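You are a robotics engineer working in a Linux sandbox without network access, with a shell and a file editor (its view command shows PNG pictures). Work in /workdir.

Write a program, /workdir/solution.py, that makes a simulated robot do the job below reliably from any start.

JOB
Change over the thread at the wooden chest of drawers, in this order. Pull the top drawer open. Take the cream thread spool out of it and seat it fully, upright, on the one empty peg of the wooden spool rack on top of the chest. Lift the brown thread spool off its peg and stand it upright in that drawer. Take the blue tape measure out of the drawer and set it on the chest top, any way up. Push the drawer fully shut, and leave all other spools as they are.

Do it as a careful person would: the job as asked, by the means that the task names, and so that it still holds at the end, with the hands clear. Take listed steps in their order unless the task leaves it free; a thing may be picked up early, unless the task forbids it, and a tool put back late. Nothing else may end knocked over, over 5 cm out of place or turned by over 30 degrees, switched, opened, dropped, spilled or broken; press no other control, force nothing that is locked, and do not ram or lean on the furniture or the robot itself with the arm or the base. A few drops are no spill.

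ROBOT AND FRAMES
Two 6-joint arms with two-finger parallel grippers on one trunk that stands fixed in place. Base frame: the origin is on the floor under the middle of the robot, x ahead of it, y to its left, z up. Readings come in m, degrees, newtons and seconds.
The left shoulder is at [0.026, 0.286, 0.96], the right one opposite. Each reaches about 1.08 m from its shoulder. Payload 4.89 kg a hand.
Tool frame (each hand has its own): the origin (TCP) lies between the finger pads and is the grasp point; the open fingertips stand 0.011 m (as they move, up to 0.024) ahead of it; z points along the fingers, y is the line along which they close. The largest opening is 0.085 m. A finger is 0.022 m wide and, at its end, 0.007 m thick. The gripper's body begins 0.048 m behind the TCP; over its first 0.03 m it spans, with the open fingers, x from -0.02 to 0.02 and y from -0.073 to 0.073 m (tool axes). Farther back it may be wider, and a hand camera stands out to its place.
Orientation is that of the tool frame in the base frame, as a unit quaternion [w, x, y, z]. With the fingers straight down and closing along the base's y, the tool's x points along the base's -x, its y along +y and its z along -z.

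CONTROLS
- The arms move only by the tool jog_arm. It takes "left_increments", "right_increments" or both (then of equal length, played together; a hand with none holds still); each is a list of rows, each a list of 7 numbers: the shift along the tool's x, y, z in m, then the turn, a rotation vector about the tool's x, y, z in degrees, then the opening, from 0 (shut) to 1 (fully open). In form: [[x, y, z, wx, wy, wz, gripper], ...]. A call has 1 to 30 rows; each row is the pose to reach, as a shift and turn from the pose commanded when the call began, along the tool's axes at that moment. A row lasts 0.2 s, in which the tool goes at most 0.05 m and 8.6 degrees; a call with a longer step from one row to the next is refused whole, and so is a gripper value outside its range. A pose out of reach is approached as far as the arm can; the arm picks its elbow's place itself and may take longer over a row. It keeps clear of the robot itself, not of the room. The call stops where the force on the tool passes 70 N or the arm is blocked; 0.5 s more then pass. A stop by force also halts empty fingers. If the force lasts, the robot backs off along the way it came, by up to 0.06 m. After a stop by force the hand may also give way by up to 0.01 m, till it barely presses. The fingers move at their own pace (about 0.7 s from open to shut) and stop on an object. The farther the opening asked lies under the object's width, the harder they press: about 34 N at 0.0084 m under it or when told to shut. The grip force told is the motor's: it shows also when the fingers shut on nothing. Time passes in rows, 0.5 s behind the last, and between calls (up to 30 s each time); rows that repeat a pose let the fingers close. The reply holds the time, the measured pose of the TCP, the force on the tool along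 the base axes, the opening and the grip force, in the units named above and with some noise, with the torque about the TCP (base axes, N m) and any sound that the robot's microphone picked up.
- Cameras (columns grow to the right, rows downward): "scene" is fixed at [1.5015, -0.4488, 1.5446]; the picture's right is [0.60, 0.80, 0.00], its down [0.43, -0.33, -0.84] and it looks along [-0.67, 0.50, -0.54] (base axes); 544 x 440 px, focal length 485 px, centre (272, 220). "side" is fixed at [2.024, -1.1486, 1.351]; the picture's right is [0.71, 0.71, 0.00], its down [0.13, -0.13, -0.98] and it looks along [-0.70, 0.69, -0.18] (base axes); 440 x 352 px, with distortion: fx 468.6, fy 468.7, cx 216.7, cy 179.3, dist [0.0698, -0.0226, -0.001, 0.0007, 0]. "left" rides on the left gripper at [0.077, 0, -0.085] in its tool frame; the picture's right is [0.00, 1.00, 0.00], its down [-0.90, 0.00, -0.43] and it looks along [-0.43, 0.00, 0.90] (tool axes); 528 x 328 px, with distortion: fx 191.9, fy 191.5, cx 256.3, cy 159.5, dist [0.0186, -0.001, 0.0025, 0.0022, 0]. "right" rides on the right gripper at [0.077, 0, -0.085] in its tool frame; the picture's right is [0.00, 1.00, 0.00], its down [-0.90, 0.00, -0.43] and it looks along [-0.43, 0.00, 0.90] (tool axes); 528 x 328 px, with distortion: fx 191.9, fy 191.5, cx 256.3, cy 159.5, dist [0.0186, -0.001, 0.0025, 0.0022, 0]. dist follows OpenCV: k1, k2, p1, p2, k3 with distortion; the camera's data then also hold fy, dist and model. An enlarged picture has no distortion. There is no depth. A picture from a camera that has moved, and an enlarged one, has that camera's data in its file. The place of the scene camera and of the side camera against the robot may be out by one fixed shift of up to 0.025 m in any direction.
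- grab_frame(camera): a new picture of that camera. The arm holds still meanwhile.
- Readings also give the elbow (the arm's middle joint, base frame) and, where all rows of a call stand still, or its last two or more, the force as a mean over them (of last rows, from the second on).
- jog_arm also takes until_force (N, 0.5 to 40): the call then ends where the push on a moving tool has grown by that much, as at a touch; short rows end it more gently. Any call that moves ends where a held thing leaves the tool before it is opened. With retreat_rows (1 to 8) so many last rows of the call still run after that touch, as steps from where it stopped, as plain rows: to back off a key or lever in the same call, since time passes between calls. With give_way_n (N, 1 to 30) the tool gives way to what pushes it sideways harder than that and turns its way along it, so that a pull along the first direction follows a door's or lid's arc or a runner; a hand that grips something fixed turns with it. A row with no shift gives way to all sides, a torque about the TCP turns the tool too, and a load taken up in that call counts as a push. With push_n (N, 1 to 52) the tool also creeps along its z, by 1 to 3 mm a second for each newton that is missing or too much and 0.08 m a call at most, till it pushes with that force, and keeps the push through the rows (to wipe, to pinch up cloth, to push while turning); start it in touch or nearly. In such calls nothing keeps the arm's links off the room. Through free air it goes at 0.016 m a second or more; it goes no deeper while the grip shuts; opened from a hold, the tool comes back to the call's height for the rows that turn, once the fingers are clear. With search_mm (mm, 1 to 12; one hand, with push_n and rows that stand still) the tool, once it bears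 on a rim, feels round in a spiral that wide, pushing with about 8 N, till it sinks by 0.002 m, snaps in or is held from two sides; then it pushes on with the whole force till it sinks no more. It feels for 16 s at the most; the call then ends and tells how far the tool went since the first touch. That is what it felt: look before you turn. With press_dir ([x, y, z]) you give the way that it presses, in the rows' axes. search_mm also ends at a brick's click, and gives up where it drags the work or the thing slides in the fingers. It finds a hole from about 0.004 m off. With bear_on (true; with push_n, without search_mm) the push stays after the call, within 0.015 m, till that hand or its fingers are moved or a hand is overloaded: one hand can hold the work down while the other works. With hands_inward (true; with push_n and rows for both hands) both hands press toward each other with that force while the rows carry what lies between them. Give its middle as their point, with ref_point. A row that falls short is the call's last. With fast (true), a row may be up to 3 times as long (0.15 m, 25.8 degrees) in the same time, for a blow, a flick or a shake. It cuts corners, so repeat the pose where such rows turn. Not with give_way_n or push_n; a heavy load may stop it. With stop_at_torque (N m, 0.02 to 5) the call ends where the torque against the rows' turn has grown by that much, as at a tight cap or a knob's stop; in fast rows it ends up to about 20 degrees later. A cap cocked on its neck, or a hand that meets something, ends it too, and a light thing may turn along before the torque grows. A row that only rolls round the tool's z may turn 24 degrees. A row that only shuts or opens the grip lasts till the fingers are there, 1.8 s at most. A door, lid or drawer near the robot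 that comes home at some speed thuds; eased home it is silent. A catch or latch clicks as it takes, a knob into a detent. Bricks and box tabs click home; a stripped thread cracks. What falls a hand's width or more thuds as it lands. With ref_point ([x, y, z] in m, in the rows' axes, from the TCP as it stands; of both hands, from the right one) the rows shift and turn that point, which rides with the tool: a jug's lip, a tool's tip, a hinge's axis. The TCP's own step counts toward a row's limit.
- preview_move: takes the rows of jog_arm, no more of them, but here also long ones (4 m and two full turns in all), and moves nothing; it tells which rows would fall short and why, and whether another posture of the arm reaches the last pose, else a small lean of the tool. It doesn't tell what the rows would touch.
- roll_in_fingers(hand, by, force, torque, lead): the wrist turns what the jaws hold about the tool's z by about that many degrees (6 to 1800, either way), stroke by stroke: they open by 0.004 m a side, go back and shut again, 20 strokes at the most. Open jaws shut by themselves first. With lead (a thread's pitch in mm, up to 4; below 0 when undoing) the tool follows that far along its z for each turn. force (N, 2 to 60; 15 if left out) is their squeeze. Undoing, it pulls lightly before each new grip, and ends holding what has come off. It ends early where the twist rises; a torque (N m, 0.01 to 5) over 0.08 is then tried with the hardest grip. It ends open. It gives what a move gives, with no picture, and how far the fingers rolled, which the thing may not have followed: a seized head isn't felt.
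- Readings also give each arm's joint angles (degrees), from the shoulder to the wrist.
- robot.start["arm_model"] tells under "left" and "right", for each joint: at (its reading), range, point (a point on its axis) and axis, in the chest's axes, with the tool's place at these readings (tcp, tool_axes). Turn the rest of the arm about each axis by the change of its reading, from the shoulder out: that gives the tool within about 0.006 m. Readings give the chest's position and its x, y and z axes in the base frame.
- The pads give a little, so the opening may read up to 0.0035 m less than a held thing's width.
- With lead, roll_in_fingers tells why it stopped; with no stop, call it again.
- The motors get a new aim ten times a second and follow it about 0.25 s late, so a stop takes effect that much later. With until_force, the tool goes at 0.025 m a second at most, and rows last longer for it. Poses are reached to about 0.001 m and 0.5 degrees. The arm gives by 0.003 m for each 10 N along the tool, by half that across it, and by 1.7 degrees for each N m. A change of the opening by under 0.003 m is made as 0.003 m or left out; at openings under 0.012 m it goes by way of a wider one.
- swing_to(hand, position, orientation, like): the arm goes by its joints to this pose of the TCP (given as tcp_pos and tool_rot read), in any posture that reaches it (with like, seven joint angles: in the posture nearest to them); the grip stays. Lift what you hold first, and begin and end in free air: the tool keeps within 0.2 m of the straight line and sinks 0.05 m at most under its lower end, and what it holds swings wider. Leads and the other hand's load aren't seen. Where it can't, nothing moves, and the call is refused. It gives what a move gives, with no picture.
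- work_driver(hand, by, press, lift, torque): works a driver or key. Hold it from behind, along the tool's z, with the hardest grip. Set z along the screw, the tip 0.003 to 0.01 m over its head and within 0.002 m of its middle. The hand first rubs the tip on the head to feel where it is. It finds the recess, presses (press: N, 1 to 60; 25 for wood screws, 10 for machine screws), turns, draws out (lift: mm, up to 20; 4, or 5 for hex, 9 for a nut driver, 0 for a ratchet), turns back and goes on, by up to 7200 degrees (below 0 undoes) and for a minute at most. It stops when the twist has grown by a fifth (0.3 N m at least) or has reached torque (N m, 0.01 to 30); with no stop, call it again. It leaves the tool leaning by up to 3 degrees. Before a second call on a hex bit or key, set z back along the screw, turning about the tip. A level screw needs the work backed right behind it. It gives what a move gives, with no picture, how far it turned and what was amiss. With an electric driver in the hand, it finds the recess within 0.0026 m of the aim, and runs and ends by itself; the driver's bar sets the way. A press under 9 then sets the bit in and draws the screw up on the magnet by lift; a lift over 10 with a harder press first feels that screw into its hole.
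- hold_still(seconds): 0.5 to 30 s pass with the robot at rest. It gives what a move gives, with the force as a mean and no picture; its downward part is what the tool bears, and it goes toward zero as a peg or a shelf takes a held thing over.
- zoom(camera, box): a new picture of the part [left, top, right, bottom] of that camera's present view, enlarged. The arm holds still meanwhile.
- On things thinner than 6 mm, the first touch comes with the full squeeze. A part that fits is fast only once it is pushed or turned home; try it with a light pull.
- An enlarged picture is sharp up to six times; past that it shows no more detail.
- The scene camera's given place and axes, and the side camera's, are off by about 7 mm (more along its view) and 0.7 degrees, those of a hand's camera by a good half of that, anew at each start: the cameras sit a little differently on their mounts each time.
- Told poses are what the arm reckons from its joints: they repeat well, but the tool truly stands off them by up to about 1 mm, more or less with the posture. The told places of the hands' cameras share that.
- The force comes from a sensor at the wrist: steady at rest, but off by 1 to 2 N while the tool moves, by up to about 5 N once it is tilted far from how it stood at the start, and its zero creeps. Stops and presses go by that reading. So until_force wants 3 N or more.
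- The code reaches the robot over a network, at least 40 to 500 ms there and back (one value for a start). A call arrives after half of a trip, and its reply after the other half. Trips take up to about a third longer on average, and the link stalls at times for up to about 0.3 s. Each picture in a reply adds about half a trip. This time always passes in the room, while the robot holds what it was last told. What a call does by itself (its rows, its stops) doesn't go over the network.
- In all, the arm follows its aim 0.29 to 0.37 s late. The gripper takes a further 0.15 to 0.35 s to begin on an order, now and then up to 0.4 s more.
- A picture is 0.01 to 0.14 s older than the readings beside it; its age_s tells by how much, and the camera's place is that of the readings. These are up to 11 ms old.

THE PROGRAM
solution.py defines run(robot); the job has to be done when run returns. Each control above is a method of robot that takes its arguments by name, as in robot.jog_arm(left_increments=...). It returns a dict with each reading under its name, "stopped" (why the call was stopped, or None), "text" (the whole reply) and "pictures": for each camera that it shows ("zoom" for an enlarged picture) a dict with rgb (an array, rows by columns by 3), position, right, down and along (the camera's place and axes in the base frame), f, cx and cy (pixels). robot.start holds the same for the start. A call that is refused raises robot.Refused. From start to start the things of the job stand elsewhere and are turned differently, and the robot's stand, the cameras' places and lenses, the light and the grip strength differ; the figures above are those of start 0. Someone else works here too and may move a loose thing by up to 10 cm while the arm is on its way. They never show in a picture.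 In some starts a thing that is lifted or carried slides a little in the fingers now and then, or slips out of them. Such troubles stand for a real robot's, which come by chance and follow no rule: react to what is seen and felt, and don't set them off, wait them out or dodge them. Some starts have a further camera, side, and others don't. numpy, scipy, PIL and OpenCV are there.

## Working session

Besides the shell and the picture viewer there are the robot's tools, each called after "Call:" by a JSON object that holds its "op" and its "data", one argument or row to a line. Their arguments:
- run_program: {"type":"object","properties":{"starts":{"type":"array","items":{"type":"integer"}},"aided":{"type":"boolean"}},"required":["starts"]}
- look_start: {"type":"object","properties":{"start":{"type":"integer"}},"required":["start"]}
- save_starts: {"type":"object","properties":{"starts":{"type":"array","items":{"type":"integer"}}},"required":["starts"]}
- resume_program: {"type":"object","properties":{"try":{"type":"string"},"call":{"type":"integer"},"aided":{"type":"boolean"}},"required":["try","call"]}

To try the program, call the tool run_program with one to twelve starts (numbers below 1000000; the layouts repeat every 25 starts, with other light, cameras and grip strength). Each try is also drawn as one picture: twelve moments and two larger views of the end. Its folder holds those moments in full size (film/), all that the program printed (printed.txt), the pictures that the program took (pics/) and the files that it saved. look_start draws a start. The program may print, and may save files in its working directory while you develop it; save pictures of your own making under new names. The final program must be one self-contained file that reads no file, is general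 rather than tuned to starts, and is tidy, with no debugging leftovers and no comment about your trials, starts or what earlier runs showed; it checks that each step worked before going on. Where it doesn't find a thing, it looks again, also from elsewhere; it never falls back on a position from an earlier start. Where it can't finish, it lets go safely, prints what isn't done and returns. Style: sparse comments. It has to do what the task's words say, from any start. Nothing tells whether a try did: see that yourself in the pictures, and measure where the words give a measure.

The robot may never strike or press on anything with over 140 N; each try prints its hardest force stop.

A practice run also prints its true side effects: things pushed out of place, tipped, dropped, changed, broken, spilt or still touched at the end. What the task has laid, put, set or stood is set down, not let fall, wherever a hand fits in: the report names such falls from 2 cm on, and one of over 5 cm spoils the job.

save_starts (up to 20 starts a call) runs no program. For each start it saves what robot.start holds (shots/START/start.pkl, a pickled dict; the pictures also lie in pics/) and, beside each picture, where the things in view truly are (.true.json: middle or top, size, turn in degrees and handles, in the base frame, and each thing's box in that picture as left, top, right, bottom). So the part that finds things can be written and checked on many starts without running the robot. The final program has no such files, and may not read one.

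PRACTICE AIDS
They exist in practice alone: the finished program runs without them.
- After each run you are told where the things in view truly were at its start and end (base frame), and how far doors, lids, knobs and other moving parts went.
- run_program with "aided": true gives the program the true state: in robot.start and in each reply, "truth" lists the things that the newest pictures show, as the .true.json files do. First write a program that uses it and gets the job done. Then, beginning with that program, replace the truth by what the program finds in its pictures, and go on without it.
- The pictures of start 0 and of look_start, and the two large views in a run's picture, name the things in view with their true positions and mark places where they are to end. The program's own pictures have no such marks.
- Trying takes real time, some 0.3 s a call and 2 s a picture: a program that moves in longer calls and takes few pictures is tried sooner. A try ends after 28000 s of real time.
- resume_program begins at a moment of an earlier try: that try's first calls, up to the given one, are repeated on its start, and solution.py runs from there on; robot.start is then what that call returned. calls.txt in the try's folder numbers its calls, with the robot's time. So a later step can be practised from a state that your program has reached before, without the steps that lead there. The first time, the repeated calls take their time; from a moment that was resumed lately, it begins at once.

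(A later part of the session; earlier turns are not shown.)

```bash
cd /workdir; cat src/0_const.py src/a_kin.py src/b_view.py src/c_world.py src/d_chest.py
```

```text
"""Thread changeover at a chest of drawers."""
import contextlib
import copy
import functools
import heapq
import itertools
import math

import cv2
import numpy as np
from scipy.ndimage import gaussian_filter, minimum_filter
from scipy.optimize import least_squares, minimize
from scipy.spatial.transform import Rotation, Slerp

UP = np.array([0.0, 0.0, 1.0])
FULL_GAP = 0.085
FINGER_BALLS = 84
BEAM = (0.06, 0, 0.775), (0.11, 0.55, 0.025)
LEANS = range(-50, 70, 5)
HALF_TURNS = np.array([0, math.pi])
NO_LOAD = np.zeros((0, 4))
JOINT_WEIGHTS = np.array([1.0, 1.0, 0.8, 0.4, 0.4, 0.25])

# Sizes of the furniture and the things; the chest's own axes are u (along the front) and v (toward the back).
TOP_HALF, TOP_Z, BOARD = np.array([0.4, 0.225]), 0.95, 0.024
FRONT_U, FRONT_V, TRAVEL, WALL = 0.383, -0.214, 0.343, 0.012
KNOB_U, KNOB_V, KNOB_Z, KNOB_WIDTH = 0.201, -0.238, 0.831, 0.034
INSIDE_U, INSIDE_V, FLOOR_Z, RIM_Z = 0.3435, (-0.183, 0.171), 0.769, 0.894
SPOOL_R, SPOOL_H, REEL_H = 0.0145, 0.054, 0.043
THREAD_R, THREAD_LENGTH = 0.0132, {SPOOL_H: 0.045, REEL_H: 0.032}
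RACK_HALF, RACK_Z, PEG_H = (0.05, 0.14), 0.962, 0.038
PEGS = np.array([(u, v, 0.0) for u in (-0.023, 0.023) for v in np.arange(-2, 3) * 0.052])
SPOOL_SIZE, TAPE_SIZE = (2 * SPOOL_R, 2 * SPOOL_R, SPOOL_H), (0.072, 0.032, 0.067)

# Colours, as shares of the white of a spool's end.
CREAM, BROWN = (0.75, 0.69, 0.55), (0.31, 0.19, 0.115)
WOOD = (0.81, 0.68, 0.53)


class Trouble(Exception):
    """A step did not go as it should."""


class OutOfReach(Trouble):
    """No pose of the hand suits the purpose."""


def unit(v):
    v = np.asarray(v, float)
    return v / np.maximum(np.linalg.norm(v, axis=-1, keepdims=True), 1e-12)


def rotm(vec):
    return Rotation.from_rotvec(vec).as_matrix()


def rotv(mat):
    return Rotation.from_matrix(mat).as_rotvec()


def dot(a, b):
    return np.sum(a * b, axis=-1)


def angle_about(axis, a, b):
    return np.arctan2(dot(axis, np.cross(a, b)), dot(a, b) - dot(a, axis) * dot(b, axis))


def tool_axes(heading, lean, flip=False):
    """Fingers leaning from straight down toward the heading, closing level; the camera is above unless flipped."""
    h = np.array([math.cos(heading), math.sin(heading), 0.0])
    z = math.sin(lean) * h - math.cos(lean) * UP
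    x = (math.cos(lean) * h + math.sin(lean) * UP) * (-1 if flip else 1)
    return np.column_stack([x, np.cross(z, x), z])


class Kinematics:
    """Closed-form model of one arm."""

    JOINTS = [0, 1, 3, 4, 5, 6]

    def __init__(self, model, origin):
        j = self.JOINTS
        self.q0 = np.radians(model["at"])[j]
        self.limits = np.radians(model["range"])[j]
        self.pts = np.array(model["point"])[j] + origin
        self.axes = unit(np.array(model["axis"])[j])
        self.tcp = np.array(model["tcp"]) + origin
        self.rot = np.array(model["tool_axes"]).T
        p, a = self.pts, self.axes
        centre = p[4] + a[4] * dot(self.tcp - p[4], a[4])
        self.hand = dot(self.tcp - centre, self.rot[:, 2])
        self.offset = dot(centre - p[0], a[1])
        self.link5 = dot(centre - p[3], a[4])
        self.ahead = np.cross(a[1], UP)
        flat = lambda v: np.array([dot(v, self.ahead), v[2]])
        self.upper, self.fore = flat(p[2] - p[1]), flat(p[3] - p[2])
        self.lateral = [dot(v - p[0], a[1]) for v in p[1:4]]
        self.foot = np.array([p[0, 0], p[0, 1], p[1, 2]])

    def solve(self, pos, rot, wrist=1):
        """Joint angles, the points along the arm, and the least margin to a limit (below 0: out of reach)."""
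        pos = np.atleast_2d(pos)
        rot = np.broadcast_to(rot, (len(pos), 3, 3))
        a, z = self.axes, rot[:, :, 2]
        centre = pos - self.hand * z
        d = centre - self.foot
        radius = np.maximum(np.hypot(d[:, 0], d[:, 1]), abs(self.offset) + 1e-6)
        yaw = np.arctan2(d[:, 1], d[:, 0]) - np.arcsin(self.offset / radius)
        ahead = np.stack([np.cos(yaw), np.sin(yaw), 0 * yaw], -1)
        side = np.cross(UP, ahead)
        a5 = wrist * unit(np.cross(side, z)) * np.sign(dot(np.cross(a[1], self.rot[:, 2]), a[4]))
        w1 = centre - self.link5 * a5 - self.foot
        r, h = dot(w1, ahead), w1[:, 2]
        l1, l2 = np.linalg.norm(self.upper), np.linalg.norm(self.fore)
        cos_bend = (r * r + h * h - l1 * l1 - l2 * l2) / (2 * l1 * l2)
        bend = np.arccos(np.clip(cos_bend, -1, 1))
        lean = np.arctan2(r, h) - np.arctan2(l2 * np.sin(bend), l1 + l2 * np.cos(bend))
        lean0, fore0 = math.atan2(*self.upper), math.atan2(*self.fore)
        pitch = np.arctan2(dot(a5, ahead), a5[:, 2]) - math.atan2(dot(a[4], self.ahead), a[4][2])
        s5, s6 = dot(a[3], a[1]), dot(a[5], self.rot[:, 2])
        dq = np.stack([
            angle_about(a[0], self.ahead, ahead),
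            lean - lean0,
            bend - (fore0 - lean0),
            np.sign(s5) * (pitch - (lean + bend - fore0)),
            angle_about(a5, side, z) - angle_about(a[4], a[1], self.rot[:, 2]),
            np.sign(s6) * (angle_about(z, a5, rot[:, :, 0]) - angle_about(self.rot[:, 2], a[4], self.rot[:, 0])),
        ], -1)
        middle = self.limits.mean(1)
        q = (self.q0 + dq - middle + np.pi) % (2 * np.pi) - np.pi + middle
        margin = np.minimum(q - self.limits[:, 0], self.limits[:, 1] - q).min(1)
        margin = np.minimum(margin, np.arccos(np.clip(np.abs(dot(side, z)), 0, 1)))
        margin = np.minimum(margin, bend - 0.1)
        elbow = self.foot + l1 * (np.sin(lean)[:, None] * ahead + np.cos(lean)[:, None] * UP)
        wrist1 = self.foot + r[:, None] * ahead + h[:, None] * UP
        chain = np.stack([
            self.foot + self.lateral[0] * side, elbow + self.lateral[0] * side, elbow + self.lateral[1] * side,
            wrist1 + self.lateral[2] * side, wrist1 + self.offset * side, centre], 1)
        return q, chain, margin

    def forward(self, q):
        rot, shift = np.eye(3), 0
        for p, a, d in zip(self.pts, self.axes, (np.atleast_2d(q) - self.q0).T):
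            step = rotm(np.outer(d, a))
            rot, shift = rot @ step, shift + (rot @ (p - step @ p)[..., None])[..., 0]
        return rot @ self.tcp + shift, rot @ self.rot


class View:
    """One picture with its camera."""

    def __init__(self, pic):
        self.rgb = np.asarray(pic["rgb"])
        self.origin = np.array(pic["position"], float)
        self.axes = rotm(rotv(np.column_stack([pic["right"], pic["down"], pic["along"]])))
        self.focal = np.array([pic["f"], pic.get("fy", pic["f"])], float)
        self.centre = np.array([pic["cx"], pic["cy"]], float) - 0.5
        self.dist = np.array(pic.get("dist", np.zeros(5)), float)
        self.size = np.array(self.rgb.shape[1::-1])
        self.clear, self.tint, self.corrected = np.ones(self.rgb.shape[:2], np.uint8), np.ones(3), False

    def moved(self, shift, turn):
        """The same picture with its camera shifted and turned in its own axes."""
        view = copy.copy(self)
        view.origin, view.axes = self.origin + self.axes @ shift, self.axes @ rotm(turn)
        return view

    def hide(self, centres, radii):
        depths = (centres - self.origin) @ self.axes[:, 2]
        for px, radius, depth in zip(self.project(centres), radii, depths):
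            if depth > 0.03:
                cv2.circle(self.clear, px.round().astype(int).tolist(), int(self.focal[0] * radius / depth) + 1, 0, -1)

    def warp(self, xy):
        k1, k2, p1, p2, k3 = self.dist
        x, y = xy[..., 0], xy[..., 1]
        r2 = np.minimum(x * x + y * y, 4.0)
        gain = 1 + r2 * (k1 + r2 * (k2 + r2 * k3))
        return np.stack([x * gain + 2 * p1 * x * y + p2 * (r2 + 2 * x * x),
                         y * gain + p1 * (r2 + 2 * y * y) + 2 * p2 * x * y], -1)

    def project(self, pts):
        local = (np.asarray(pts) - self.origin) @ self.axes
        return self.warp(local[..., :2] / np.maximum(local[..., 2:], 1e-3)) * self.focal + self.centre

    def rays(self, px):
        target = (np.asarray(px, float) - self.centre) / self.focal
        xy = target
        for _ in range(6):
            xy = xy + target - self.warp(xy)
        return unit(np.concatenate([xy, np.ones_like(xy[..., :1])], -1) @ self.axes.T)

    def hit(self, px, point, normal=UP):
        ray = self.rays(px)
        return self.origin + ray * (dot(point - self.origin, normal) / dot(ray, normal))[..., None]

    def sees(self, pts, border=1):
        px = self.project(pts)
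        return np.all((px >= border) & (px <= self.size - 1 - border), axis=-1)

    def shows(self, pts):
        return self.sees(pts) & (self.sample(pts, self.clear) > 0)

    def sample(self, pts, image=None):
        image = self.rgb if image is None else image
        px = np.clip(self.project(pts), -5, 5000).astype(np.float32)
        grid = px if px.ndim == 3 else px.reshape(-1, 1, 2)
        out = cv2.remap(image, grid[..., 0], grid[..., 1], cv2.INTER_LINEAR, borderMode=cv2.BORDER_REPLICATE)
        return out.reshape(px.shape[:-1] + image.shape[2:])

    def sample_seen(self, pts, image):
        return np.where(self.sees(pts), self.sample(pts, image), math.nan)


def tip_ahead(gap):
    return 0.024 - 0.013 * (gap / FULL_GAP) ** 2.9


def hand_balls(gap):
    """The hand as balls (x, y, z, radius) in the tool frame, the fingers first."""
    tip, y = tip_ahead(gap), gap / 2
    fingers, rest = [], []
    for s in (-1, 1):
        for d in np.linspace(0.001, 0.036, 7):
            fingers += [(x, s * (y + t), tip - d, 0.001) for x in (-0.01, 0.01) for t in (0.001, 0.006)]
            fingers += [(x, s * (y + 0.004 + 0.48 * d), tip - d - 0.002, 0.003) for x in (-0.0045, 0.0045)]
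        rest += [(x, s * (y + d), tip - 0.048, 0.0105) for x in (-0.005, 0.005) for d in (0.007, 0.021)]
        rest += [(0, s * ((y + 0.023) * (1 - t) + 0.059 * t), (tip - 0.05) * (1 - t) - 0.085 * t, 0.011)
                 for t in (0.33, 0.66, 1)]
        rest += [(x, s * (y / 2 + 0.011), tip / 2 - 0.06, 0.009) for x in (-0.01, 0.01)]
        rest += [(0, s * 0.013, -0.068, 0.021), (0, s * 0.026, -0.086, 0.021)]
        rest += [(-0.043, s * 0.009, z, 0.015) for z in (-0.092, -0.112)]
    rest += [(0.027 * math.cos(t), 0.027 * math.sin(t), -0.108, 0.012) for t in np.arange(8) * math.pi / 4]
    rest += [(0, 0, z, 0.04) for z in (-0.127, -0.15, -0.175, -0.2)]
    rest += [(0.081, 0, -0.1, 0.022), (0.052, 0, -0.115, 0.011)]
    return np.array(fingers + rest)


def arm_balls(chain, rot):
    """The links as balls: upper arm (6), forearm (9), first wrist housing (2), the other wrist housings (6)."""
    shoulder, elbow_in, elbow_out, wrist1, wrist2, centre = np.moveaxis(chain, 1, 0)
    parts = [(shoulder, elbow_in, np.linspace(0, 1, 6), [0.075, 0.06, 0.055, 0.055, 0.06, 0.075]),
             (elbow_out, wrist1, np.linspace(0, 0.92, 9), [0.065] + [0.045] * 8),
             (wrist1, wrist2, [-0.22, 0.3], [0.048] * 2),
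             (wrist2, centre, [-0.27, 0.1, 0.5, 1.0], [0.048] * 4),
             (centre, centre - rot[:, :, 2], [0.03, -0.03], [0.048, 0.042])]
    pts = [a[:, None] + np.reshape(t, (1, -1, 1)) * (b - a)[:, None] for a, b, t, _ in parts]
    return np.concatenate(pts, 1), np.concatenate([r for *_, r in parts])


def ball_gap(a, ra, b, rb):
    sq = dot(a, a)[:, :, None] + dot(b, b)[:, None] - 2 * a @ np.swapaxes(b, 1, 2)
    return (np.sqrt(np.maximum(sq, 0)) - ra[:, None] - rb).min((1, 2))


class Solids:
    """Upright boxes and cylinders that the robot has to keep clear of."""

    def __init__(self):
        self.items = []

    def box(self, centre, half, yaw=0.0, rounding=0.0):
        self.items.append((np.array(centre, float), np.array(half, float), yaw, rounding))

    def post(self, foot, radius, height):
        self.box(foot + UP * height / 2, [0, 0, height / 2], 0.0, radius)

    def distance(self, pts, reach=0.16):
        """Signed distance of each point to the nearest solid, capped at reach."""
        x, y, z = (np.ascontiguousarray(pts[..., i], np.float32).ravel() for i in range(3))
        best = np.full(len(x), reach, np.float32)
        for centre, half, yaw, rounding in self.items:
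            c, s = math.cos(yaw), math.sin(yaw)
            wide = np.array([abs(c) * half[0] + abs(s) * half[1], abs(s) * half[0] + abs(c) * half[1]]) + rounding
            near = np.flatnonzero((np.abs(z - centre[2]) < half[2] + best) & (np.abs(x - centre[0]) < wide[0] + best)
                                  & (np.abs(y - centre[1]) < wide[1] + best))
            dx, dy = x[near] - centre[0], y[near] - centre[1]
            a, b = np.abs(c * dx + s * dy) - half[0], np.abs(c * dy - s * dx) - half[1]
            flat = np.hypot(np.maximum(a, 0), np.maximum(b, 0)) + np.minimum(np.maximum(a, b), 0) - rounding
            tall = np.abs(z[near] - centre[2]) - half[2]
            d = np.hypot(np.maximum(flat, 0), np.maximum(tall, 0)) + np.minimum(np.maximum(flat, tall), 0)
            best[near] = np.minimum(best[near], d)
        return best.reshape(pts.shape[:-1])


class Frame:
    """A place and a turn on the floor."""

    def __init__(self, x, y, yaw):
        self.origin, self.yaw = np.array([x, y, 0.0]), yaw
        self.axes = rotm(UP * yaw)

    def at(self, *pts):
        return self.origin + np.asarray(pts[0] if len(pts) == 1 else pts, float) @ self.axes.T

    def local(self, pts):
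        return (np.asarray(pts) - self.origin) @ self.axes

    def area(self, half, z, u=0.0, v=0.0):
        return Area(self.at(u, v, 0) * (1, 1, 0) + UP * z, half, self.yaw)


class Area:
    """A level rectangle."""

    def __init__(self, middle, half, yaw=0.0):
        self.middle, self.half, self.yaw = np.array(middle, float), np.ones(2) * half, yaw
        self.frame, self.z = Frame(*middle[:2], yaw), middle[2]

    def raised(self, rise, margin=0.0):
        return Area(self.middle + UP * rise, np.maximum(self.half + margin, 0), self.yaw)

    def grid(self, step):
        counts = np.ceil(self.half / step - 0.01)
        u, v = (np.clip(np.arange(-n, n + 1) * step, -h, h) for n, h in zip(counts, self.half))
        return self.frame.at(np.stack([*np.meshgrid(u, v), np.full((len(v), len(u)), self.z)], -1))

    def points(self, step):
        return self.grid(step).reshape(-1, 3)

    def covers(self, pts):
        return np.all(np.abs(self.frame.local(pts)[..., :2]) < self.half, axis=-1)


def warmth_and_light(rgb):
    log = np.log(cv2.GaussianBlur(rgb.astype(np.float32), (0, 0), 0.7) + 12)
    return np.dstack([log[..., 0] - log[..., 2], log[..., 1]])


def wood_level(feature):
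    """The warmth that parts wood from wall and floor."""
    warmth = feature[..., 0][feature[..., 1] > np.percentile(feature[..., 1], 40)]
    scaled = np.clip(warmth * 170 + 20, 0, 255).astype(np.uint8)
    return (cv2.threshold(scaled, 0, 255, cv2.THRESH_OTSU)[0] - 20) / 170


def search_chest(view, near=None):
    """Places for the chest, best first, at which wood ends along the rim of its top and fills its body."""
    feature = warmth_and_light(view.rgb)
    other = ((feature[..., 0] < wood_level(feature)) & (feature[..., 1] > 4.0)).astype(np.float32)
    if near is None:
        middle, reach, yaws = view.hit(view.size / 2, UP * TOP_Z), 0.6, np.radians(np.arange(0, 180, 2.5))
    else:
        middle, reach, yaws = near.origin, 0.12, near.yaw + np.radians(np.arange(-8, 9))
    step, n = 0.0125, round(reach / 0.0125)
    nu, nv = np.round(TOP_HALF / step).astype(int)

    def around(image, du=0, dv=0):
        row, col = image.shape[0] // 2 + dv, image.shape[1] // 2 + du
        return image[row - n:row + n + 1, col - n:col + n + 1]

    found = []
    for yaw in yaws:
        grid = Frame(*middle[:2], yaw).area(TOP_HALF + reach + step, TOP_Z).grid(step)
        flat, seen = view.sample(grid, feature / np.float32([0.2, 0.4])), view.sees(grid)
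        beyond, score = view.sample(grid, other) * seen, 0
        for axis, box, du, dv in ((1, (1, 2 * nv - 1), nu, 0), (0, (2 * nu - 1, 1), 0, nv)):
            rise = np.clip(np.roll(flat, -1, axis) - np.roll(flat, 1, axis), -1, 1).sum(-1) * seen
            for sign in (-1, 1):
                edge = around(cv2.blur(-sign * rise, box), sign * du, sign * dv)
                free = around(cv2.blur(np.roll(beyond, -sign, axis), box), sign * du, sign * dv)
                score += np.sqrt(np.maximum(edge, 0)) * (1 + free ** 2)
        for drop in (0, 0.25, 0.5):
            cut = grid - UP * drop
            foreign = np.where(view.sees(cut), view.sample(cut, other), np.float32(0.05))
            score *= np.exp(-2 * around(cv2.blur(foreign, (2 * nu - 3, 2 * nv - 3))))
        row, col = np.unravel_index(score.argmax(), score.shape)
        chest = Frame(*around(grid)[row, col, :2], yaw)
        facing_away = chest.local(np.zeros(3))[1] > 0
        found.append((score.max(), Frame(*chest.origin[:2], yaw + math.pi * facing_away)))
    return sorted(found, key=lambda f: -f[0])


def fit_chest(chest, views, reach):
    """Refines the chest's place on the rim of its top; also tells how many points of the rim agree."""
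    rim, out = [], []
    for axis, sign in itertools.product((0, 1), (-1, 1)):
        for t in np.arange(-TOP_HALF[1 - axis] + 0.03, TOP_HALF[1 - axis] - 0.02, 0.015):
            p = np.array([t, t, TOP_Z])
            p[axis] = sign * TOP_HALF[axis]
            rim.append(p)
            out.append(np.eye(3)[axis] * sign)
    rim, out = np.array(rim), np.array(out)
    features, misses = [warmth_and_light(view.rgb) for view in views], []
    for span in (reach, reach / 2, 0.006):
        offsets = np.arange(-span - 0.004, span + 0.0041, 0.0005)
        found, index = [], []
        for view, feature in zip(views, features):
            lines = chest.at(rim[:, None] + offsets[:, None] * out[:, None])
            along = np.cross(UP, out) @ chest.axes.T
            f = np.mean([view.sample(lines + d * along[:, None], feature) for d in (-0.005, 0, 0.005)], 0)
            drop = np.maximum((f[:, :-6] - f[:, 6:]) / (0.2, 0.4), 0).sum(-1)
            peak = drop.argmax(1)
            good = view.sees(lines).all(1) & (drop.max(1) > 0.2) & (f[..., 1].min(1) > f[:, 0, 1] - 1.3)
            good &= f[:, 0, 0] > np.percentile(feature[..., 0], 95) - 0.45
            found.append(lines[np.arange(len(rim)), peak + 3][good])
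            index.append(np.flatnonzero(good))
        found, index = np.concatenate(found), np.concatenate(index)
        start = np.array([*chest.origin[:2], chest.yaw])

        def misfit(x):
            return np.r_[dot(Frame(*x).local(found) - rim[index], out[index]), (x - start) * 0.05]

        fit = least_squares(misfit, start, loss="cauchy", f_scale=span / 5)
        chest, misses = Frame(*fit.x), np.abs(fit.fun[:-3])
    return chest, [int(np.sum((misses < 0.003) & (out[index, axis] != 0))) for axis in (0, 1)]


def find_discs(view, area):
    """The middles of the white spool ends that show in this area."""
    span = np.linalg.norm(area.middle - view.origin) / view.focal[0]
    step = float(np.clip(span * 0.8, 0.0006, 0.001))
    grid = area.grid(step)
    pale = cv2.GaussianBlur(view.rgb.astype(np.float32), (0, 0), max(0.4 * step / span, 0.3)).min(2)
    flat = view.sample(grid, pale)
    n = round(0.018 / step)
    radius = np.hypot(*np.mgrid[-n:n + 1, -n:n + 1]) * step

    def ring(image, low, high):
        kernel = ((radius >= low) & (radius <= high)).astype(np.float32)
        return cv2.filter2D(image, -1, kernel / kernel.sum())

    white = ring(flat, 0.0065, 0.0115)
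    rough = np.sqrt(np.maximum(ring(flat * flat, 0.0065, 0.0115) - white ** 2, 0))
    score = (white - ring(flat, 0, 0.003) - 2 * rough) / (white + 10)
    score *= white > 0.97 * ring(flat, 0.0155, 0.018)
    peaks = (score > 0.1) & (score == cv2.dilate(score, np.ones((n, n)))) & (white > 0.45 * np.percentile(pale, 99))
    middles = [centre_bore(view, pale, point) for point in grid[peaks & view.shows(grid)]]
    return np.reshape([middle for middle in middles if middle is not None], (-1, 3))


def centre_bore(view, pale, middle):
    """Centres a point on the bore in a spool's upper end; None if there is no bore."""
    turn = np.arange(32) * math.pi / 16
    spokes = np.c_[np.cos(turn), np.sin(turn), 0 * turn]
    radii = np.arange(0.0005, 0.0105, 0.0001)
    for _ in range(3):
        pts = middle + spokes[:, None] * radii[:, None]
        if not view.sees(pts).all():
            return None
        level = view.sample(pts, pale)
        white, dark = np.median(level[:, -25:]), level[:, :35].min(1, keepdims=True)
        if np.median(dark) > 0.85 * white or np.percentile(level[:, -25:], 8) < 0.75 * white:
            return None
        share = np.clip((white - level) / np.maximum(white - dark, 1), 0, 1)
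        share[np.arange(len(radii)) < level[:, :35].argmin(1)[:, None]] = 1
        edge = radii[0] + np.clip((share - 0.25) / 0.5, 0, 1).sum(1) * 0.0001
        middle = middle + 2 * np.mean(edge[:, None] * spokes, 0)
    colour = view.sample(middle + 0.009 * spokes).mean(0)
    is_round, is_white = 0.002 < edge.mean() < 0.0058 and edge.std() < 0.0009, np.ptp(colour) < 0.32 * colour.max()
    return middle if is_round and is_white else None


def fit_rack(tops, prior_yaw):
    """The rack's frame from the tops of the spools on it; None if they don't stand like that."""
    tops, best = tops * (1, 1, 0), (4, None)
    for a, b in itertools.combinations(tops, 2):
        if abs(np.linalg.norm(b - a) - 0.104) > 0.008:
            continue
        yaw = prior_yaw + (math.atan2(*(b - a)[1::-1]) - prior_yaw) % math.pi - math.pi / 2
        for peg in PEGS:
            frame = Frame(*((a + b) / 2 - rotm(UP * yaw) @ peg)[:2], yaw)
            miss = np.linalg.norm(tops[:, None] - frame.at(PEGS), axis=2).min(0)
            votes = np.sum(np.maximum(1 - (miss / 0.014) ** 2, 0))
            if votes > best[0]:
                best = (votes, frame)
    return best[1] and settle_rack(best[1], tops)


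def pegs_under(rack, tops):
    """The peg that each of these tops stands on, or -1."""
    miss = np.linalg.norm((tops[:, None] - rack.at(PEGS))[..., :2], axis=2)
    return np.where(miss.min(1) < 0.013, miss.argmin(1), -1)


def settle_rack(rack, tops):
    pegs, start = pegs_under(rack, tops), np.array([*rack.origin[:2], rack.yaw])

    def misfit(x):
        return np.r_[(Frame(*x).at(PEGS[pegs]) - tops)[pegs >= 0, :2].ravel(), (x - start) * 0.01]

    return Frame(*least_squares(misfit, start, loss="soft_l1", f_scale=0.0007).x)


def calibrate(views, rack):
    """The shift and turn of the hand's camera that make its views of the rack's spools agree; None if none does."""
    z, seen = RACK_Z + SPOOL_H, []
    for view in views:
        tops = find_discs(view, rack.area(np.add(RACK_HALF, 0.04), z))
        shown = fit_rack(tops, rack.yaw)
        if shown and np.linalg.norm(shown.origin - rack.origin) < 0.035:
            pegs = pegs_under(shown, tops)
            seen.append((view, view.project(tops[pegs >= 0]), pegs[pegs >= 0]))
    if len(seen) < 3:
        return None

    def misses(x):
        places, slack = Frame(*x[6:9]).at(PEGS + UP * z), x[9:].reshape(-1, 3)
        return np.concatenate([(view.moved(x[:3], x[3:6]).hit(px, UP * z - s) + s - places[pegs])[:, :2].ravel()
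                               for (view, px, pegs), s in zip(seen, slack)])

    def misfit(x):
        return np.r_[2.5 * np.arcsinh(misses(x) / 0.0005), x[:3] / 0.004, x[3:6] / 0.005, x[9:] / 0.0006]

    x = least_squares(misfit, np.r_[np.zeros(6), rack.origin[:2], rack.yaw, np.zeros(3 * len(seen))], x_scale=0.01).x
    return x[:6] if np.percentile(np.abs(misses(x)), 90) < 0.001 and np.abs(x[9:]).max() < 0.003 else None
```

```bash
cd /workdir; cat src/f_arm.py; sed -n 1,330p src/g_job.py
```

```text
class Link:
    """The robot with its latest readings."""

    def __init__(self, robot):
        self.robot, self.readings = robot, dict(robot.start)

    def call(self, control, **arguments):
        try:
            reply = getattr(self.robot, control)(**arguments)
        except self.robot.Refused as refusal:
            raise Trouble(f"{control} was refused: {refusal}") from None
        self.readings.update(reply)
        return reply

    def picture(self, camera, box=None):
        if box is None:
            return View(self.call("grab_frame", camera=camera)["pictures"][camera])
        return View(self.call("zoom", camera=camera, box=box)["pictures"]["zoom"])


class Arm:
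    def __init__(self, link, name):
        self.link, self.name, self.other = link, name, None
        self.kin = Kinematics(link.readings["arm_model"][name], np.array(link.readings["chest position"]))
        self.home = self.pos, self.rot
        hand = hand_balls(FULL_GAP)[FINGER_BALLS::3]
        links, radii = arm_balls(self.kin.solve(*self.home)[1], self.rot[None])
        self.parked = np.r_[self.pos + hand[:, :3] @ self.rot.T, links[0]], np.r_[hand[:, 3] + 0.015, radii]
        self.lens = View(link.readings["pictures"][name])
        self.mount = self.rot.T @ (self.lens.origin - self.pos), self.rot.T @ self.lens.axes
        self.eye_error, self.tint = None, np.ones(3)
        self.opening, self.load = FULL_GAP, NO_LOAD

    def read(self, key):
        return np.array(self.link.readings[f"{self.name}_{key}"], float)

    @property
    def pos(self):
        return self.read("tcp_pos")

    @property
    def rot(self):
        return Rotation.from_quat(np.roll(self.read("tool_rot"), -1)).as_matrix()

    @property
    def gap(self):
        return float(self.read("finger_gap"))

    @property
    def joints(self):
        return np.radians(self.read("joint angles"))[Kinematics.JOINTS]

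    def clearance(self, pos, rot, solids, gap, load=NO_LOAD):
        """The room to spare in each pose, against the solids, the robot itself and the limits of the joints."""
        pos = np.atleast_2d(pos)
        rot = np.broadcast_to(rot, (len(pos), 3, 3))
        _, chain, margin = self.kin.solve(pos, rot)
        room = np.minimum((margin - 0.08) * 0.3, 0.05)
        ok = room > -0.02
        if ok.any():
            balls = np.r_[hand_balls(gap), load]
            hand = pos[ok, None] + balls[:, :3] @ np.swapaxes(rot[ok], 1, 2)
            links, radii = arm_balls(chain[ok], rot[ok])
            spare = np.clip(-balls[:, 2] * 0.05, 0, 0.008)
            other, other_radii = self.other.parked
            room[ok] = np.min([
                room[ok],
                (solids.distance(hand) - balls[:, 3] - spare).min(1),
                (solids.distance(links[:, 2:]) - radii[2:] - 0.015).min(1),
                2 * (ball_gap(hand[:, FINGER_BALLS:], balls[FINGER_BALLS:, 3], links[:, :17], radii[:17]) - 0.028),
                ball_gap(np.concatenate([hand[:, ::7], links], 1), np.r_[balls[::7, 3], radii],
                         other[None], other_radii) - 0.05], 0)
        return room

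    def effort(self, pos, rot):
        return np.linalg.norm((self.kin.solve(pos, rot)[0] - self.joints) * JOINT_WEIGHTS, axis=1)

    def jog(self, shifts, turns, **options):
        rows = [[*shift, *turn, self.opening / FULL_GAP] for shift, turn in zip(shifts.tolist(), turns.tolist())]
        stopped = self.link.call("jog_arm", **{f"{self.name}_increments": rows}, **options)["stopped"]
        dbg(" jog", self.name, len(rows), self.pos, self.read("contact_force"), self.gap, options, stopped)
        if stopped and not ("until_force" in options and "as was asked" in stopped):
            raise Trouble(f"the {self.name} arm was stopped: {stopped}")
        return bool(stopped)

    def follow(self, pos, rot, step, **options):
        """Plays a path, easing in and out; tells whether a touch ended it."""
        turns = Rotation.from_matrix(rot)
        lengths = np.maximum(np.linalg.norm(np.diff(pos, axis=0), axis=1) / step,
                             (turns[:-1].inv() * turns[1:]).magnitude() / math.radians(7))
        along = np.r_[0, np.cumsum(lengths + 1e-6)]
        pieces = math.ceil(along[-1] / 23)
        count = math.ceil(along[-1] / pieces) + 2
        speed = np.minimum(np.minimum(np.arange(count) + 1, count - np.arange(count)), 3)
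        for piece in range(pieces):
            marks = np.minimum((piece + np.cumsum(speed) / speed.sum()) / pieces * along[-1], along[-1])
            places = np.column_stack([np.interp(marks, along, axis) for axis in np.transpose(pos)])
            attitudes = Slerp(along, turns)(marks).as_matrix()
            if self.jog((places - self.pos) @ self.rot, np.degrees(rotv(self.rot.T @ attitudes)), **options):
                return True
            if np.linalg.norm(places[-1] - self.pos) > 0.02:
                raise Trouble(f"the {self.name} arm fell short of its way")
        return False

    def line(self, pos, rot=None, step=0.02, **options):
        rot = self.rot if rot is None else rot
        return self.follow(np.array([self.pos, pos]), np.array([self.rot, rot]), step, **options)

    def fingers(self, gap):
        if abs(gap - self.opening) > 0.002:
            self.opening = min(gap, FULL_GAP)
            self.jog(np.zeros((1, 3)), np.zeros((1, 3)))

    def feel_in(self, way):
        """Feels round till the held thing finds its hole, and pushes it home."""
        rows = [[0] * 6 + [self.opening / FULL_GAP]] * 10
        self.link.call("jog_arm", **{f"{self.name}_increments": rows}, push_n=6, search_mm=4,
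                       press_dir=(way @ self.rot).tolist())
        dbg("feel", self.link.readings["text"])

    def route(self, pos, rot, solids):
        """Poses along a clear way, found on a small roadmap in joint space."""
        gap = max(self.gap, self.opening)
        ends = np.array([self.joints, self.kin.solve(pos, rot)[0][0]])
        end_pos, end_rot = self.kin.forward(ends)
        end_room = self.clearance(end_pos, end_rot, solids, gap, self.load)

        def poses_and_spare(q):
            p, r = self.kin.forward(q)
            away = np.linalg.norm(p[:, None] - end_pos, axis=2)
            need = np.minimum((end_room - 0.003 + 0.1 * np.maximum(away - 0.03, 0)).min(1), 0.025)
            return p, r, self.clearance(p, r, solids, gap, self.load) - need

        def leg(a, b):
            return poses_and_spare(np.linspace(a, b, int(np.abs((b - a) * JOINT_WEIGHTS).sum() / 0.02) + 2))

        chance = np.random.default_rng(0)
        lifts = [p + UP * rise + unit((self.kin.foot - p) * (1, 1, 0)) * back
                 for p in end_pos for rise in (0.05, 0.12, 0.22) for back in (0, 0.08)]
        lifted, _, margin = self.kin.solve(np.array(lifts), np.repeat(end_rot, 6, 0))
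        known = np.r_[ends, lifted[margin > 0.1], [self.kin.q0]]
        mix = chance.dirichlet(np.full(len(known), 0.2), 80) @ known + chance.normal(0, 0.12, (80, 6)) / JOINT_WEIGHTS
        nodes = np.r_[known[2:], np.clip(mix, *self.kin.limits.T)]
        nodes = np.r_[ends, nodes[poses_and_spare(nodes)[2] > 0.005][:45]]
        cost = np.linalg.norm((nodes[:, None] - nodes) * JOINT_WEIGHTS, axis=2) + 0.1
        ways, queue = {}, [(0, 0, 0, 0)]
        while queue and 1 not in ways:
            _, spent, node, parent = heapq.heappop(queue)
            if node in ways:
                continue
            way = leg(nodes[parent], nodes[node])
            if node == 0 or way[2].min() >= 0:
                ways[node] = ways.get(parent, []) + [way[:2]] * (node > 0)
                for k in set(range(len(nodes))) - set(ways):
                    heapq.heappush(queue, (spent + cost[node, k] + cost[k, 1], spent + cost[node, k], k, node))
        if 1 not in ways:
            raise Trouble(f"no clear way for the {self.name} arm")
        dbg(" route", self.name, len(ways[1]), end_room)
        return [np.concatenate(part) for part in zip(*ways[1])]

    def travel(self, pos, rot, solids):
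        if np.linalg.norm(pos - self.pos) > 0.003 or np.linalg.norm(rotv(rot @ self.rot.T)) > 0.03:
            self.follow(*self.route(pos, rot, solids), 0.035 if len(self.load) else 0.045)
        if np.linalg.norm(pos - self.pos) > 0.004 or np.linalg.norm(rotv(rot @ self.rot.T)) > 0.02:
            self.line(pos, rot)

    def corrected(self, view):
        if self.eye_error is not None and not view.corrected:
            view = view.moved(self.eye_error[:3], self.eye_error[3:])
            view.corrected = True
        return view

    def look(self, points=None, shots=1):
        """A picture from the hand's camera, enlarged on these points, with the hand and its load masked."""
        lens, box = copy.copy(self.lens), None
        lens.origin, lens.axes = self.pos + self.rot @ self.mount[0], self.rot @ self.mount[1]
        if points is not None:
            px = np.clip(lens.project(points), 0, lens.size)
            half = lens.size * np.clip(np.max(np.ptp(px, axis=0) / lens.size), 0.2, 1) / 2
            middle = np.clip((px.min(0) + px.max(0)) / 2, half, lens.size - half)
            box = np.r_[middle - half, middle + half].round().astype(int).tolist()
        view, *more = (self.link.picture(self.name, box) for _ in range(shots))
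        if more:
            view.rgb = np.mean([shot.rgb for shot in (view, *more)], 0, np.float32)
        view.origin, view.axes, view.tint = lens.origin, lens.axes, self.tint
        view, balls = self.corrected(view), np.r_[hand_balls(self.gap)[:-2], self.load]
        view.hide(self.pos + balls[:, :3] @ self.rot.T, balls[:, 3] + 0.003)
        dbg("view", view, self)
        return view


def merit(room):
    """Rises with the room to spare, steeply where there is little."""
    return np.where(room > 0.001, -0.04 / (np.abs(room) + 0.001), -np.inf)


def spread(arm, spots, bonus):
    """A goal: a few of the best spots, well apart and near the arm, with a bonus for each spot and heading."""
    kept = []
    for i in np.argsort(8 * np.linalg.norm(spots - arm.kin.foot, axis=1) - bonus):
        if len(kept) < 14 and all(np.linalg.norm(spots[i] - spots[k]) > 0.05 for k in kept):
            kept.append(i)
    return spots[kept], np.tile(bonus[kept, None], 24)


def halo(point, radius):
    return point + radius * np.array(list(itertools.product((-1, 1), repeat=3)))


def rise_over(feet):
    return np.where(feet[..., 2:] < RIM_Z, 0.125, 0.066) * UP


def gather(things, solids):
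    for thing in things:
        thing.add_to(solids)
    return solids


class Room:
    """What is known of the chest and the things at it."""

    def __init__(self):
        self.chest = self.rack = self.free_peg = self.brown_peg = None
        self.out = 0.0
        self.racked, self.loose, self.reels = {}, {FLOOR_Z: [], TOP_Z: []}, []

    def peg(self, index):
        return self.rack.at(PEGS[index] + UP * RACK_Z)

    def knob(self, side, out):
        return self.chest.at(side * KNOB_U, KNOB_V - out, KNOB_Z)

    def top(self):
        return self.chest.area(TOP_HALF, TOP_Z)

    def drawer(self, back=INSIDE_V[1]):
        front, back = INSIDE_V[0] - self.out, back - self.out
        return self.chest.area((INSIDE_U, (back - front) / 2), FLOOR_Z, v=(front + back) / 2)

    def open_part(self):
        return self.drawer(self.out - TOP_HALF[1])

    def in_sight(self, eyes, points, margin=0.012):
        """Whether the drawer's walls and the chest's top leave these points in sight."""
        def crosses(area):
            sight = eyes - points
            return area.covers(points + sight * (area.z - points[..., 2:]) / sight[..., 2:])

        rim = self.drawer().raised(RIM_Z - FLOOR_Z, -margin)
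        slot = self.open_part().raised(TOP_Z - BOARD - FLOOR_Z, (1, -margin))
        return (points[..., 2] > RIM_Z) | crosses(rim) & crosses(slot) & ~crosses(self.top().raised(0, margin))

    def furniture(self, out):
        solids, (half_u, half_v), both = Solids(), TOP_HALF, np.array([-1, 1])

        def block(*spans):
            low, high = np.sort(spans).T
            solids.box(self.chest.at((low + high) / 2), (high - low) / 2, self.chest.yaw)

        solids.box(*BEAM)
        solids.post(np.zeros(3), 0.05, 2.0)
        block(both * half_u, both * half_v, (TOP_Z - BOARD, TOP_Z if self.rack else TOP_Z + 0.17))
        block(both * half_u, (FRONT_V, half_v), (0, 0.735))
        block(both * half_u, (INSIDE_V[1] - out, half_v), (0, TOP_Z - BOARD))
        block(both * FRONT_U, (FRONT_V - out, INSIDE_V[0] - WALL - out), (0.735, TOP_Z - BOARD))
        block(both * INSIDE_U, (FRONT_V - out, INSIDE_V[0] - out), (0.735, RIM_Z))
        block(both * INSIDE_U, (FRONT_V - out, 0), (0.735, FLOOR_Z))
        for side in both:
            block((side * INSIDE_U, side * (INSIDE_U + WALL)), (FRONT_V - out, 0), (0.735, RIM_Z))
            block((side * INSIDE_U, side * half_u), (FRONT_V, half_v), (0, TOP_Z - BOARD))
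        # Keep out of where a wall may be behind, low furniture ahead, and tall things at the end away from the rack.
        block(both * 3, (half_v + 0.035, 1), (0, 3))
        block(both * 3, (-3, -0.72), (0, 0.8))
        if self.rack:
            far = -np.sign(self.chest.local(self.rack.origin)[0])
            block((far * 0.1, far * half_u), (-0.1, half_v), (TOP_Z, TOP_Z + 0.16))
            block((far * 0.48, far * 2), (-half_v, half_v), (0, 1.33))
            solids.box(self.rack.at(0, 0, TOP_Z), (*RACK_HALF, RACK_Z - TOP_Z), self.rack.yaw)
            for peg in set(range(len(PEGS))) - set(self.racked):
                solids.post(self.peg(peg), 0.003, PEG_H)
        return solids

    def solids(self, but=None):
        solids = self.furniture(self.out)
        for side in (-1, 1):
            solids.post(self.knob(side, self.out) - UP * KNOB_WIDTH / 2, KNOB_WIDTH / 2, KNOB_WIDTH)
        things = itertools.chain(self.racked.values(), *self.loose.values())
        return gather((thing for thing in things if not thing.same(but)), solids)

    def note(self, thing):
        self.loose[FLOOR_Z if thing.foot[2] < RIM_Z else TOP_Z].append(thing)

    def forget(self, thing):
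        self.racked = {peg: other for peg, other in self.racked.items() if not other.same(thing)}
        self.loose = {z: [other for other in things if not other.same(thing)] for z, things in self.loose.items()}


class Scout(Room):
    """Finds things with the cameras."""

    def __init__(self, robot):
        super().__init__()
        self.link = Link(robot)
        self.arms = left, right = [Arm(self.link, name) for name in ("left", "right")]
        left.other, right.other = right, left
        self.arm = self.grain = None
        self.fresh, self.looked, self.overviews = {}, [], []

    def use(self, arm):
        if self.arm not in (None, arm):
            self.arm.travel(*self.arm.home, self.solids())
        self.arm = arm

    def use_nearest(self, point):
        if self.arm is None or not len(self.arm.load):
            self.use(min(self.arms, key=lambda arm: np.linalg.norm((arm.kin.foot - point)[:2])))

    def look_at(self, points):
        """An enlarged view; of the drawer, only what shows through its opening counts."""
        view = self.arm.look(points)
        if points[:, 2].mean() < RIM_Z:
            px = np.mgrid[:view.size[0]:4, :view.size[1]:4].T + 1.5
            inside = self.in_sight(view.origin, view.hit(px, UP * FLOOR_Z), 0.003)
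            view.clear &= cv2.resize(inside.astype(np.uint8), view.size.tolist())
        return view

    def look_over(self, area, points):
        """Enlarged views of the points in the two halves of an area."""
        return [self.look_at(points[side * area.frame.local(points)[:, 0] > -0.07]) for side in (-1, 1)]

    def vantage(self, eye_area, points, visited, weights=None, variety=1.0):
        """Goes to the place in this area that shows most of these points and differs from the earlier ones."""
        arm, eyes = self.arm, eye_area.points(max(eye_area.half.min() / 1.2, 0.07))
        rot = attitudes(self.chest.yaw + np.radians(np.arange(0, 360, 22.5)), (5, 20, 35, 50, 65))
        in_sight = np.repeat(self.in_sight(eyes[:, None], points, 0.003), len(rot), 0)
        eyes, rot = np.repeat(eyes, len(rot), 0), np.tile(rot, (len(eyes), 1, 1))
        pos, axes = eyes - rot @ arm.mount[0], rot @ arm.mount[1]
        x, y, depth = np.moveaxis((points - eyes[:, None]) @ axes, -1, 0)
        shown = in_sight & (np.abs(x) < 1.25 * depth) & (y > -0.75 * depth) & (y < 0.18 * depth)
        score = 8 * np.average(shown, 1, weights) - 0.6 * arm.effort(pos, rot)
        for earlier, share in ((visited, 1), (self.looked, 0.5)):
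            score += share * np.min([np.minimum(10 * np.linalg.norm(eyes - eye, axis=1), 2)
                                     + variety * np.minimum(np.linalg.norm(rotv(rot @ attitude.T), axis=1), variety)
                                     for eye, attitude in earlier] or [0], 0)
        solids = self.solids()
        keep = np.argsort(-score - 100 * (arm.kin.solve(pos, rot)[2] > 0.15))[:600]
        score = score[keep] + 0.5 * merit(arm.clearance(pos[keep], rot[keep], solids, FULL_GAP, arm.load) - 0.01)
        if not np.isfinite(score.max()):
            raise OutOfReach("there is no place to look from")
        best = keep[score.argmax()]
        dbg("vantage", arm.name, self.chest.local(eyes[best]), score.max())
        if not len(arm.load):
            arm.fingers(FULL_GAP)
        arm.travel(pos[best], rot[best], solids)
        visited.append((eyes[best], rot[best]))
        self.looked.append(visited[-1])

    def find_chest(self):
        """Finds the chest roughly with the fixed camera, then exactly with a hand's."""
        self.use(None)
        view = self.link.picture("scene")
        places = search_chest(view)
        rack = fit_rack(find_discs(view, places[0][1].area(TOP_HALF + 0.3, RACK_Z + SPOOL_H)), places[0][1].yaw)

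        def bears_rack(chest):
            return rack and chest.area(TOP_HALF, 0).covers(rack.origin) and abs(math.sin(rack.yaw - chest.yaw)) < 0.12

        self.chest = max(places, key=lambda place: place[0] * (1.3 if bears_rack(place[1]) else 1))[1]
        self.rack, self.racked = None, {}
        dbg("rough", self.chest, rack)
        self.use_nearest((rack or self.chest).origin)
        points = np.r_[self.top().points(0.1), rack.area(RACK_HALF, RACK_Z).points(0.05) if rack else np.zeros((0, 3))]
        self.vantage(self.chest.area((0.55, 0.2), TOP_Z + 0.5, v=-0.2), points, [])
        view = self.arm.look()
        self.chest = search_chest(view, self.chest)[0][1]
        ends = self.top().raised(RACK_Z + SPOOL_H - TOP_Z)
        tops = np.concatenate([find_discs(half, ends) for half in self.look_over(ends, ends.points(0.1))])
        self.rack = fit_rack(tops, self.chest.yaw)
        dbg("overview", self.chest, self.rack)
        if self.rack is None:
            raise Trouble("the spool rack was not found")
        self.racked = {peg: Thing(self.peg(peg)) for peg in range(len(PEGS))}
        closer = self.survey_rack()
        self.overviews = [self.arm.corrected(view)]
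        self.chest = search_chest(self.overviews[0], self.chest)[0][1]
        self.chest, agreeing = fit_chest(self.chest, self.overviews + closer, 0.024)
        dbg("chest", self.chest, agreeing)
        if min(agreeing) < 12:
            raise Trouble("the chest's top was not made out")

    def find_pegs(self):
        self.survey_rack()
        empty = set(range(len(PEGS))) - set(self.racked)
        ranking = sorted((unlike(spool.colour, BROWN), peg) for peg, spool in self.racked.items())
        (best, brown), (second, _) = ranking[:2]
        dbg("pegs", empty, brown, best, second)
        if len(empty) != 1 or best > min(0.35, second - 0.04):
            raise Trouble("the rack does not show a brown spool and one empty peg")
        self.free_peg, self.brown_peg = empty.pop(), brown

    def survey_rack(self, spools=len(PEGS) - 1):
        """Looks at the rack from several sides, which also tells how the hand's camera sits on its mount."""
        arm, z, visited, views, close = self.arm, RACK_Z + SPOOL_H, [], [], []
        if "rack" in self.fresh and arm.eye_error is not None:
            return self.fresh["rack"]

        def refit(pictures, margin):
            area = self.rack.area(np.add(RACK_HALF, margin), z)
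            tops = np.concatenate([find_discs(view, area) for view in pictures])
            self.rack = fit_rack(tops, self.rack.yaw) or self.rack
            return tops, pegs_under(self.rack, tops)

        for _ in range(6):
            self.vantage(self.rack.area(0.25, RACK_Z + 0.3), self.rack.at(PEGS * 1.7 + UP * z), visited,
                         variety=2.5 if arm.eye_error is None else 1.0)
            views.append(arm.look())
            refit(views, 0.11)
            close.append(arm.look(self.rack.area(RACK_HALF, z - 0.01).points(1)))
            if arm.eye_error is None:
                arm.eye_error = calibrate(close, self.rack)
                dbg("calibrated", arm.name, arm.eye_error)
                views, close = ([arm.corrected(view) for view in pictures] for pictures in (views, close))
            if arm.eye_error is not None and len(close) > 1:
                tops, pegs = refit(close, 0.035)
                if len(set(pegs) - {-1}) >= spools:
                    break
        else:
            raise Trouble("the spool rack was not made out")
        arm.tint = wood_tint(views, self.top())
        middles = {peg: np.median(tops[pegs == peg], 0) for peg in set(pegs.tolist()) - {-1}}
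        self.racked = {peg: Thing(top - UP * SPOOL_H, colour=side_colour(close, top)) for peg, top in middles.items()}
        dbg("rack", self.rack, arm.tint, self.racked)
        self.fresh["rack"] = views
        return views

    def survey(self, level):
        """Looks over the drawer's floor or the chest's top, and notes what stands on it."""
        if level.z in self.fresh:
            return self.fresh[level.z]
        self.use_nearest(level.middle)
        self.survey_rack()
        points, views = np.concatenate([level.raised(rise, -0.015).points(0.04) for rise in (0, 0.06)]), []
        eyes = self.open_part().raised(0.4, (-0.03, -0.075)) if level.z == FLOOR_Z else level.raised(0.4, -0.03)
        times, first_rays, visited = np.zeros(len(points)), np.zeros_like(points), []
        while len(visited) < 4 and (np.mean(times < 1) > 0.01 or np.mean(times < 2) > 0.15):
            self.vantage(eyes, points, visited, 0.2 ** np.minimum(times, 2))
            views += self.look_over(level, points)
            rays = unit(points - views[-1].origin)
            anew = dot(rays, first_rays) < 0.98
            anew &= views[-1].shows(points) | views[-2].shows(points)
            first_rays[anew & (times == 0)] = rays[anew & (times == 0)]
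            times += anew
            dbg("hidden", np.mean(times < 1), np.mean(times < 2))
        for spool in self.racked.values():
            spool.hide_in(views)
        tape = find_tape(views, level)
        self.loose[level.z], self.fresh[level.z] = find_spools(views, level) + [tape] * bool(tape), views
        dbg("survey", self.loose[level.z])
        for thing in self.loose[level.z]:
            thing.hide_in(views)
        return views

    def search_spool(self, colour, height=SPOOL_H):
        """The spool or reel of this colour, standing or lying; reels that stand in their places are passed over."""
        for level in (self.drawer(), self.top()):
            views = self.survey(level)
            spools = [thing for thing in self.loose[level.z] if thing.yaw is None
                      and abs(thing.length - height) < 0.0065 and not any(map(thing.same, self.reels))]
            best = min(spools, default=None,
                       key=lambda spool: unlike(spool.colour, colour) + 15 * abs(spool.length - height))
            if best and unlike(best.colour, colour) < 0.36:
                return upright(best.foot, height, colour)
            lying = find_lying(views, level, colour, height)
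            if lying:
                self.note(lying)
                return lying
        raise Trouble("the spool was not found")

    def rack_grain(self):
        """The grain of the thread on the rack's spools, all the way round."""
        self.use_nearest(self.rack.origin)
        self.survey_rack()
        spools, grain = [spool for peg, spool in self.racked.items() if peg != self.free_peg], 0
        for u, v in ((-0.18, -0.1), (0, -0.25), (0.18, -0.1), (0.18, 0.1), (0, 0.25), (-0.18, 0.1)):
            eyes = self.rack.area(0.035, RACK_Z + 0.19, u, v)
            spools.sort(key=lambda spool: np.linalg.norm(spool.top - eyes.middle))
            with contextlib.suppress(OutOfReach):
                self.vantage(eyes, np.array([spool.middle for spool in spools[:5]]), [])
                for spool in sorted(spools[:5], key=lambda spool: unlike(spool.colour, (1, 1, 1)))[:3]:
                    view = self.arm.look(halo(spool.middle, 0.022), shots=2)
                    for other in self.racked.values():
                        if np.linalg.norm(other.top - view.origin) < np.linalg.norm(spool.top - view.origin):
                            other.hide_in([view])
                    for top in find_discs(view, Area(spool.top, 0.012)):
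                        grain += thread_grain(view, top - UP * SPOOL_H / 2, UP, self.rack.axes[:, 0])
        if np.ndim(grain) == 0:
            raise Trouble("the thread on the rack was not made out")
        return grain

    def tell_ends(self, spool):
        """A fallen spool, turned so that the end taken for its top is its top."""
        if self.grain is None and not spool.is_reel():
            self.grain = self.rack_grain()
        self.use_nearest(spool.foot)
        self.survey_rack()
        points, visited, sightings, votes = halo(spool.middle, 0.022), [], [], 0
        while len(visited) < 5 and abs(votes) < 3:
            self.vantage(Area(spool.foot + UP * 0.24, 0.13), points, visited)
            view = self.arm.look(points, shots=4)
            seen = find_lying([view], Area(spool.foot, 0.02), spool.colour, spool.length)
            if spool.same(seen):
                sightings.append((view, fit_closely(view, seen.turned_like(spool))))
                votes = top_evidence(sightings, self.grain)
            dbg("ends", spool, seen, votes)
        return spool.turned(math.pi * (votes < 0))

    def search_tape(self):
        for level in (self.drawer(), self.top()):
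```

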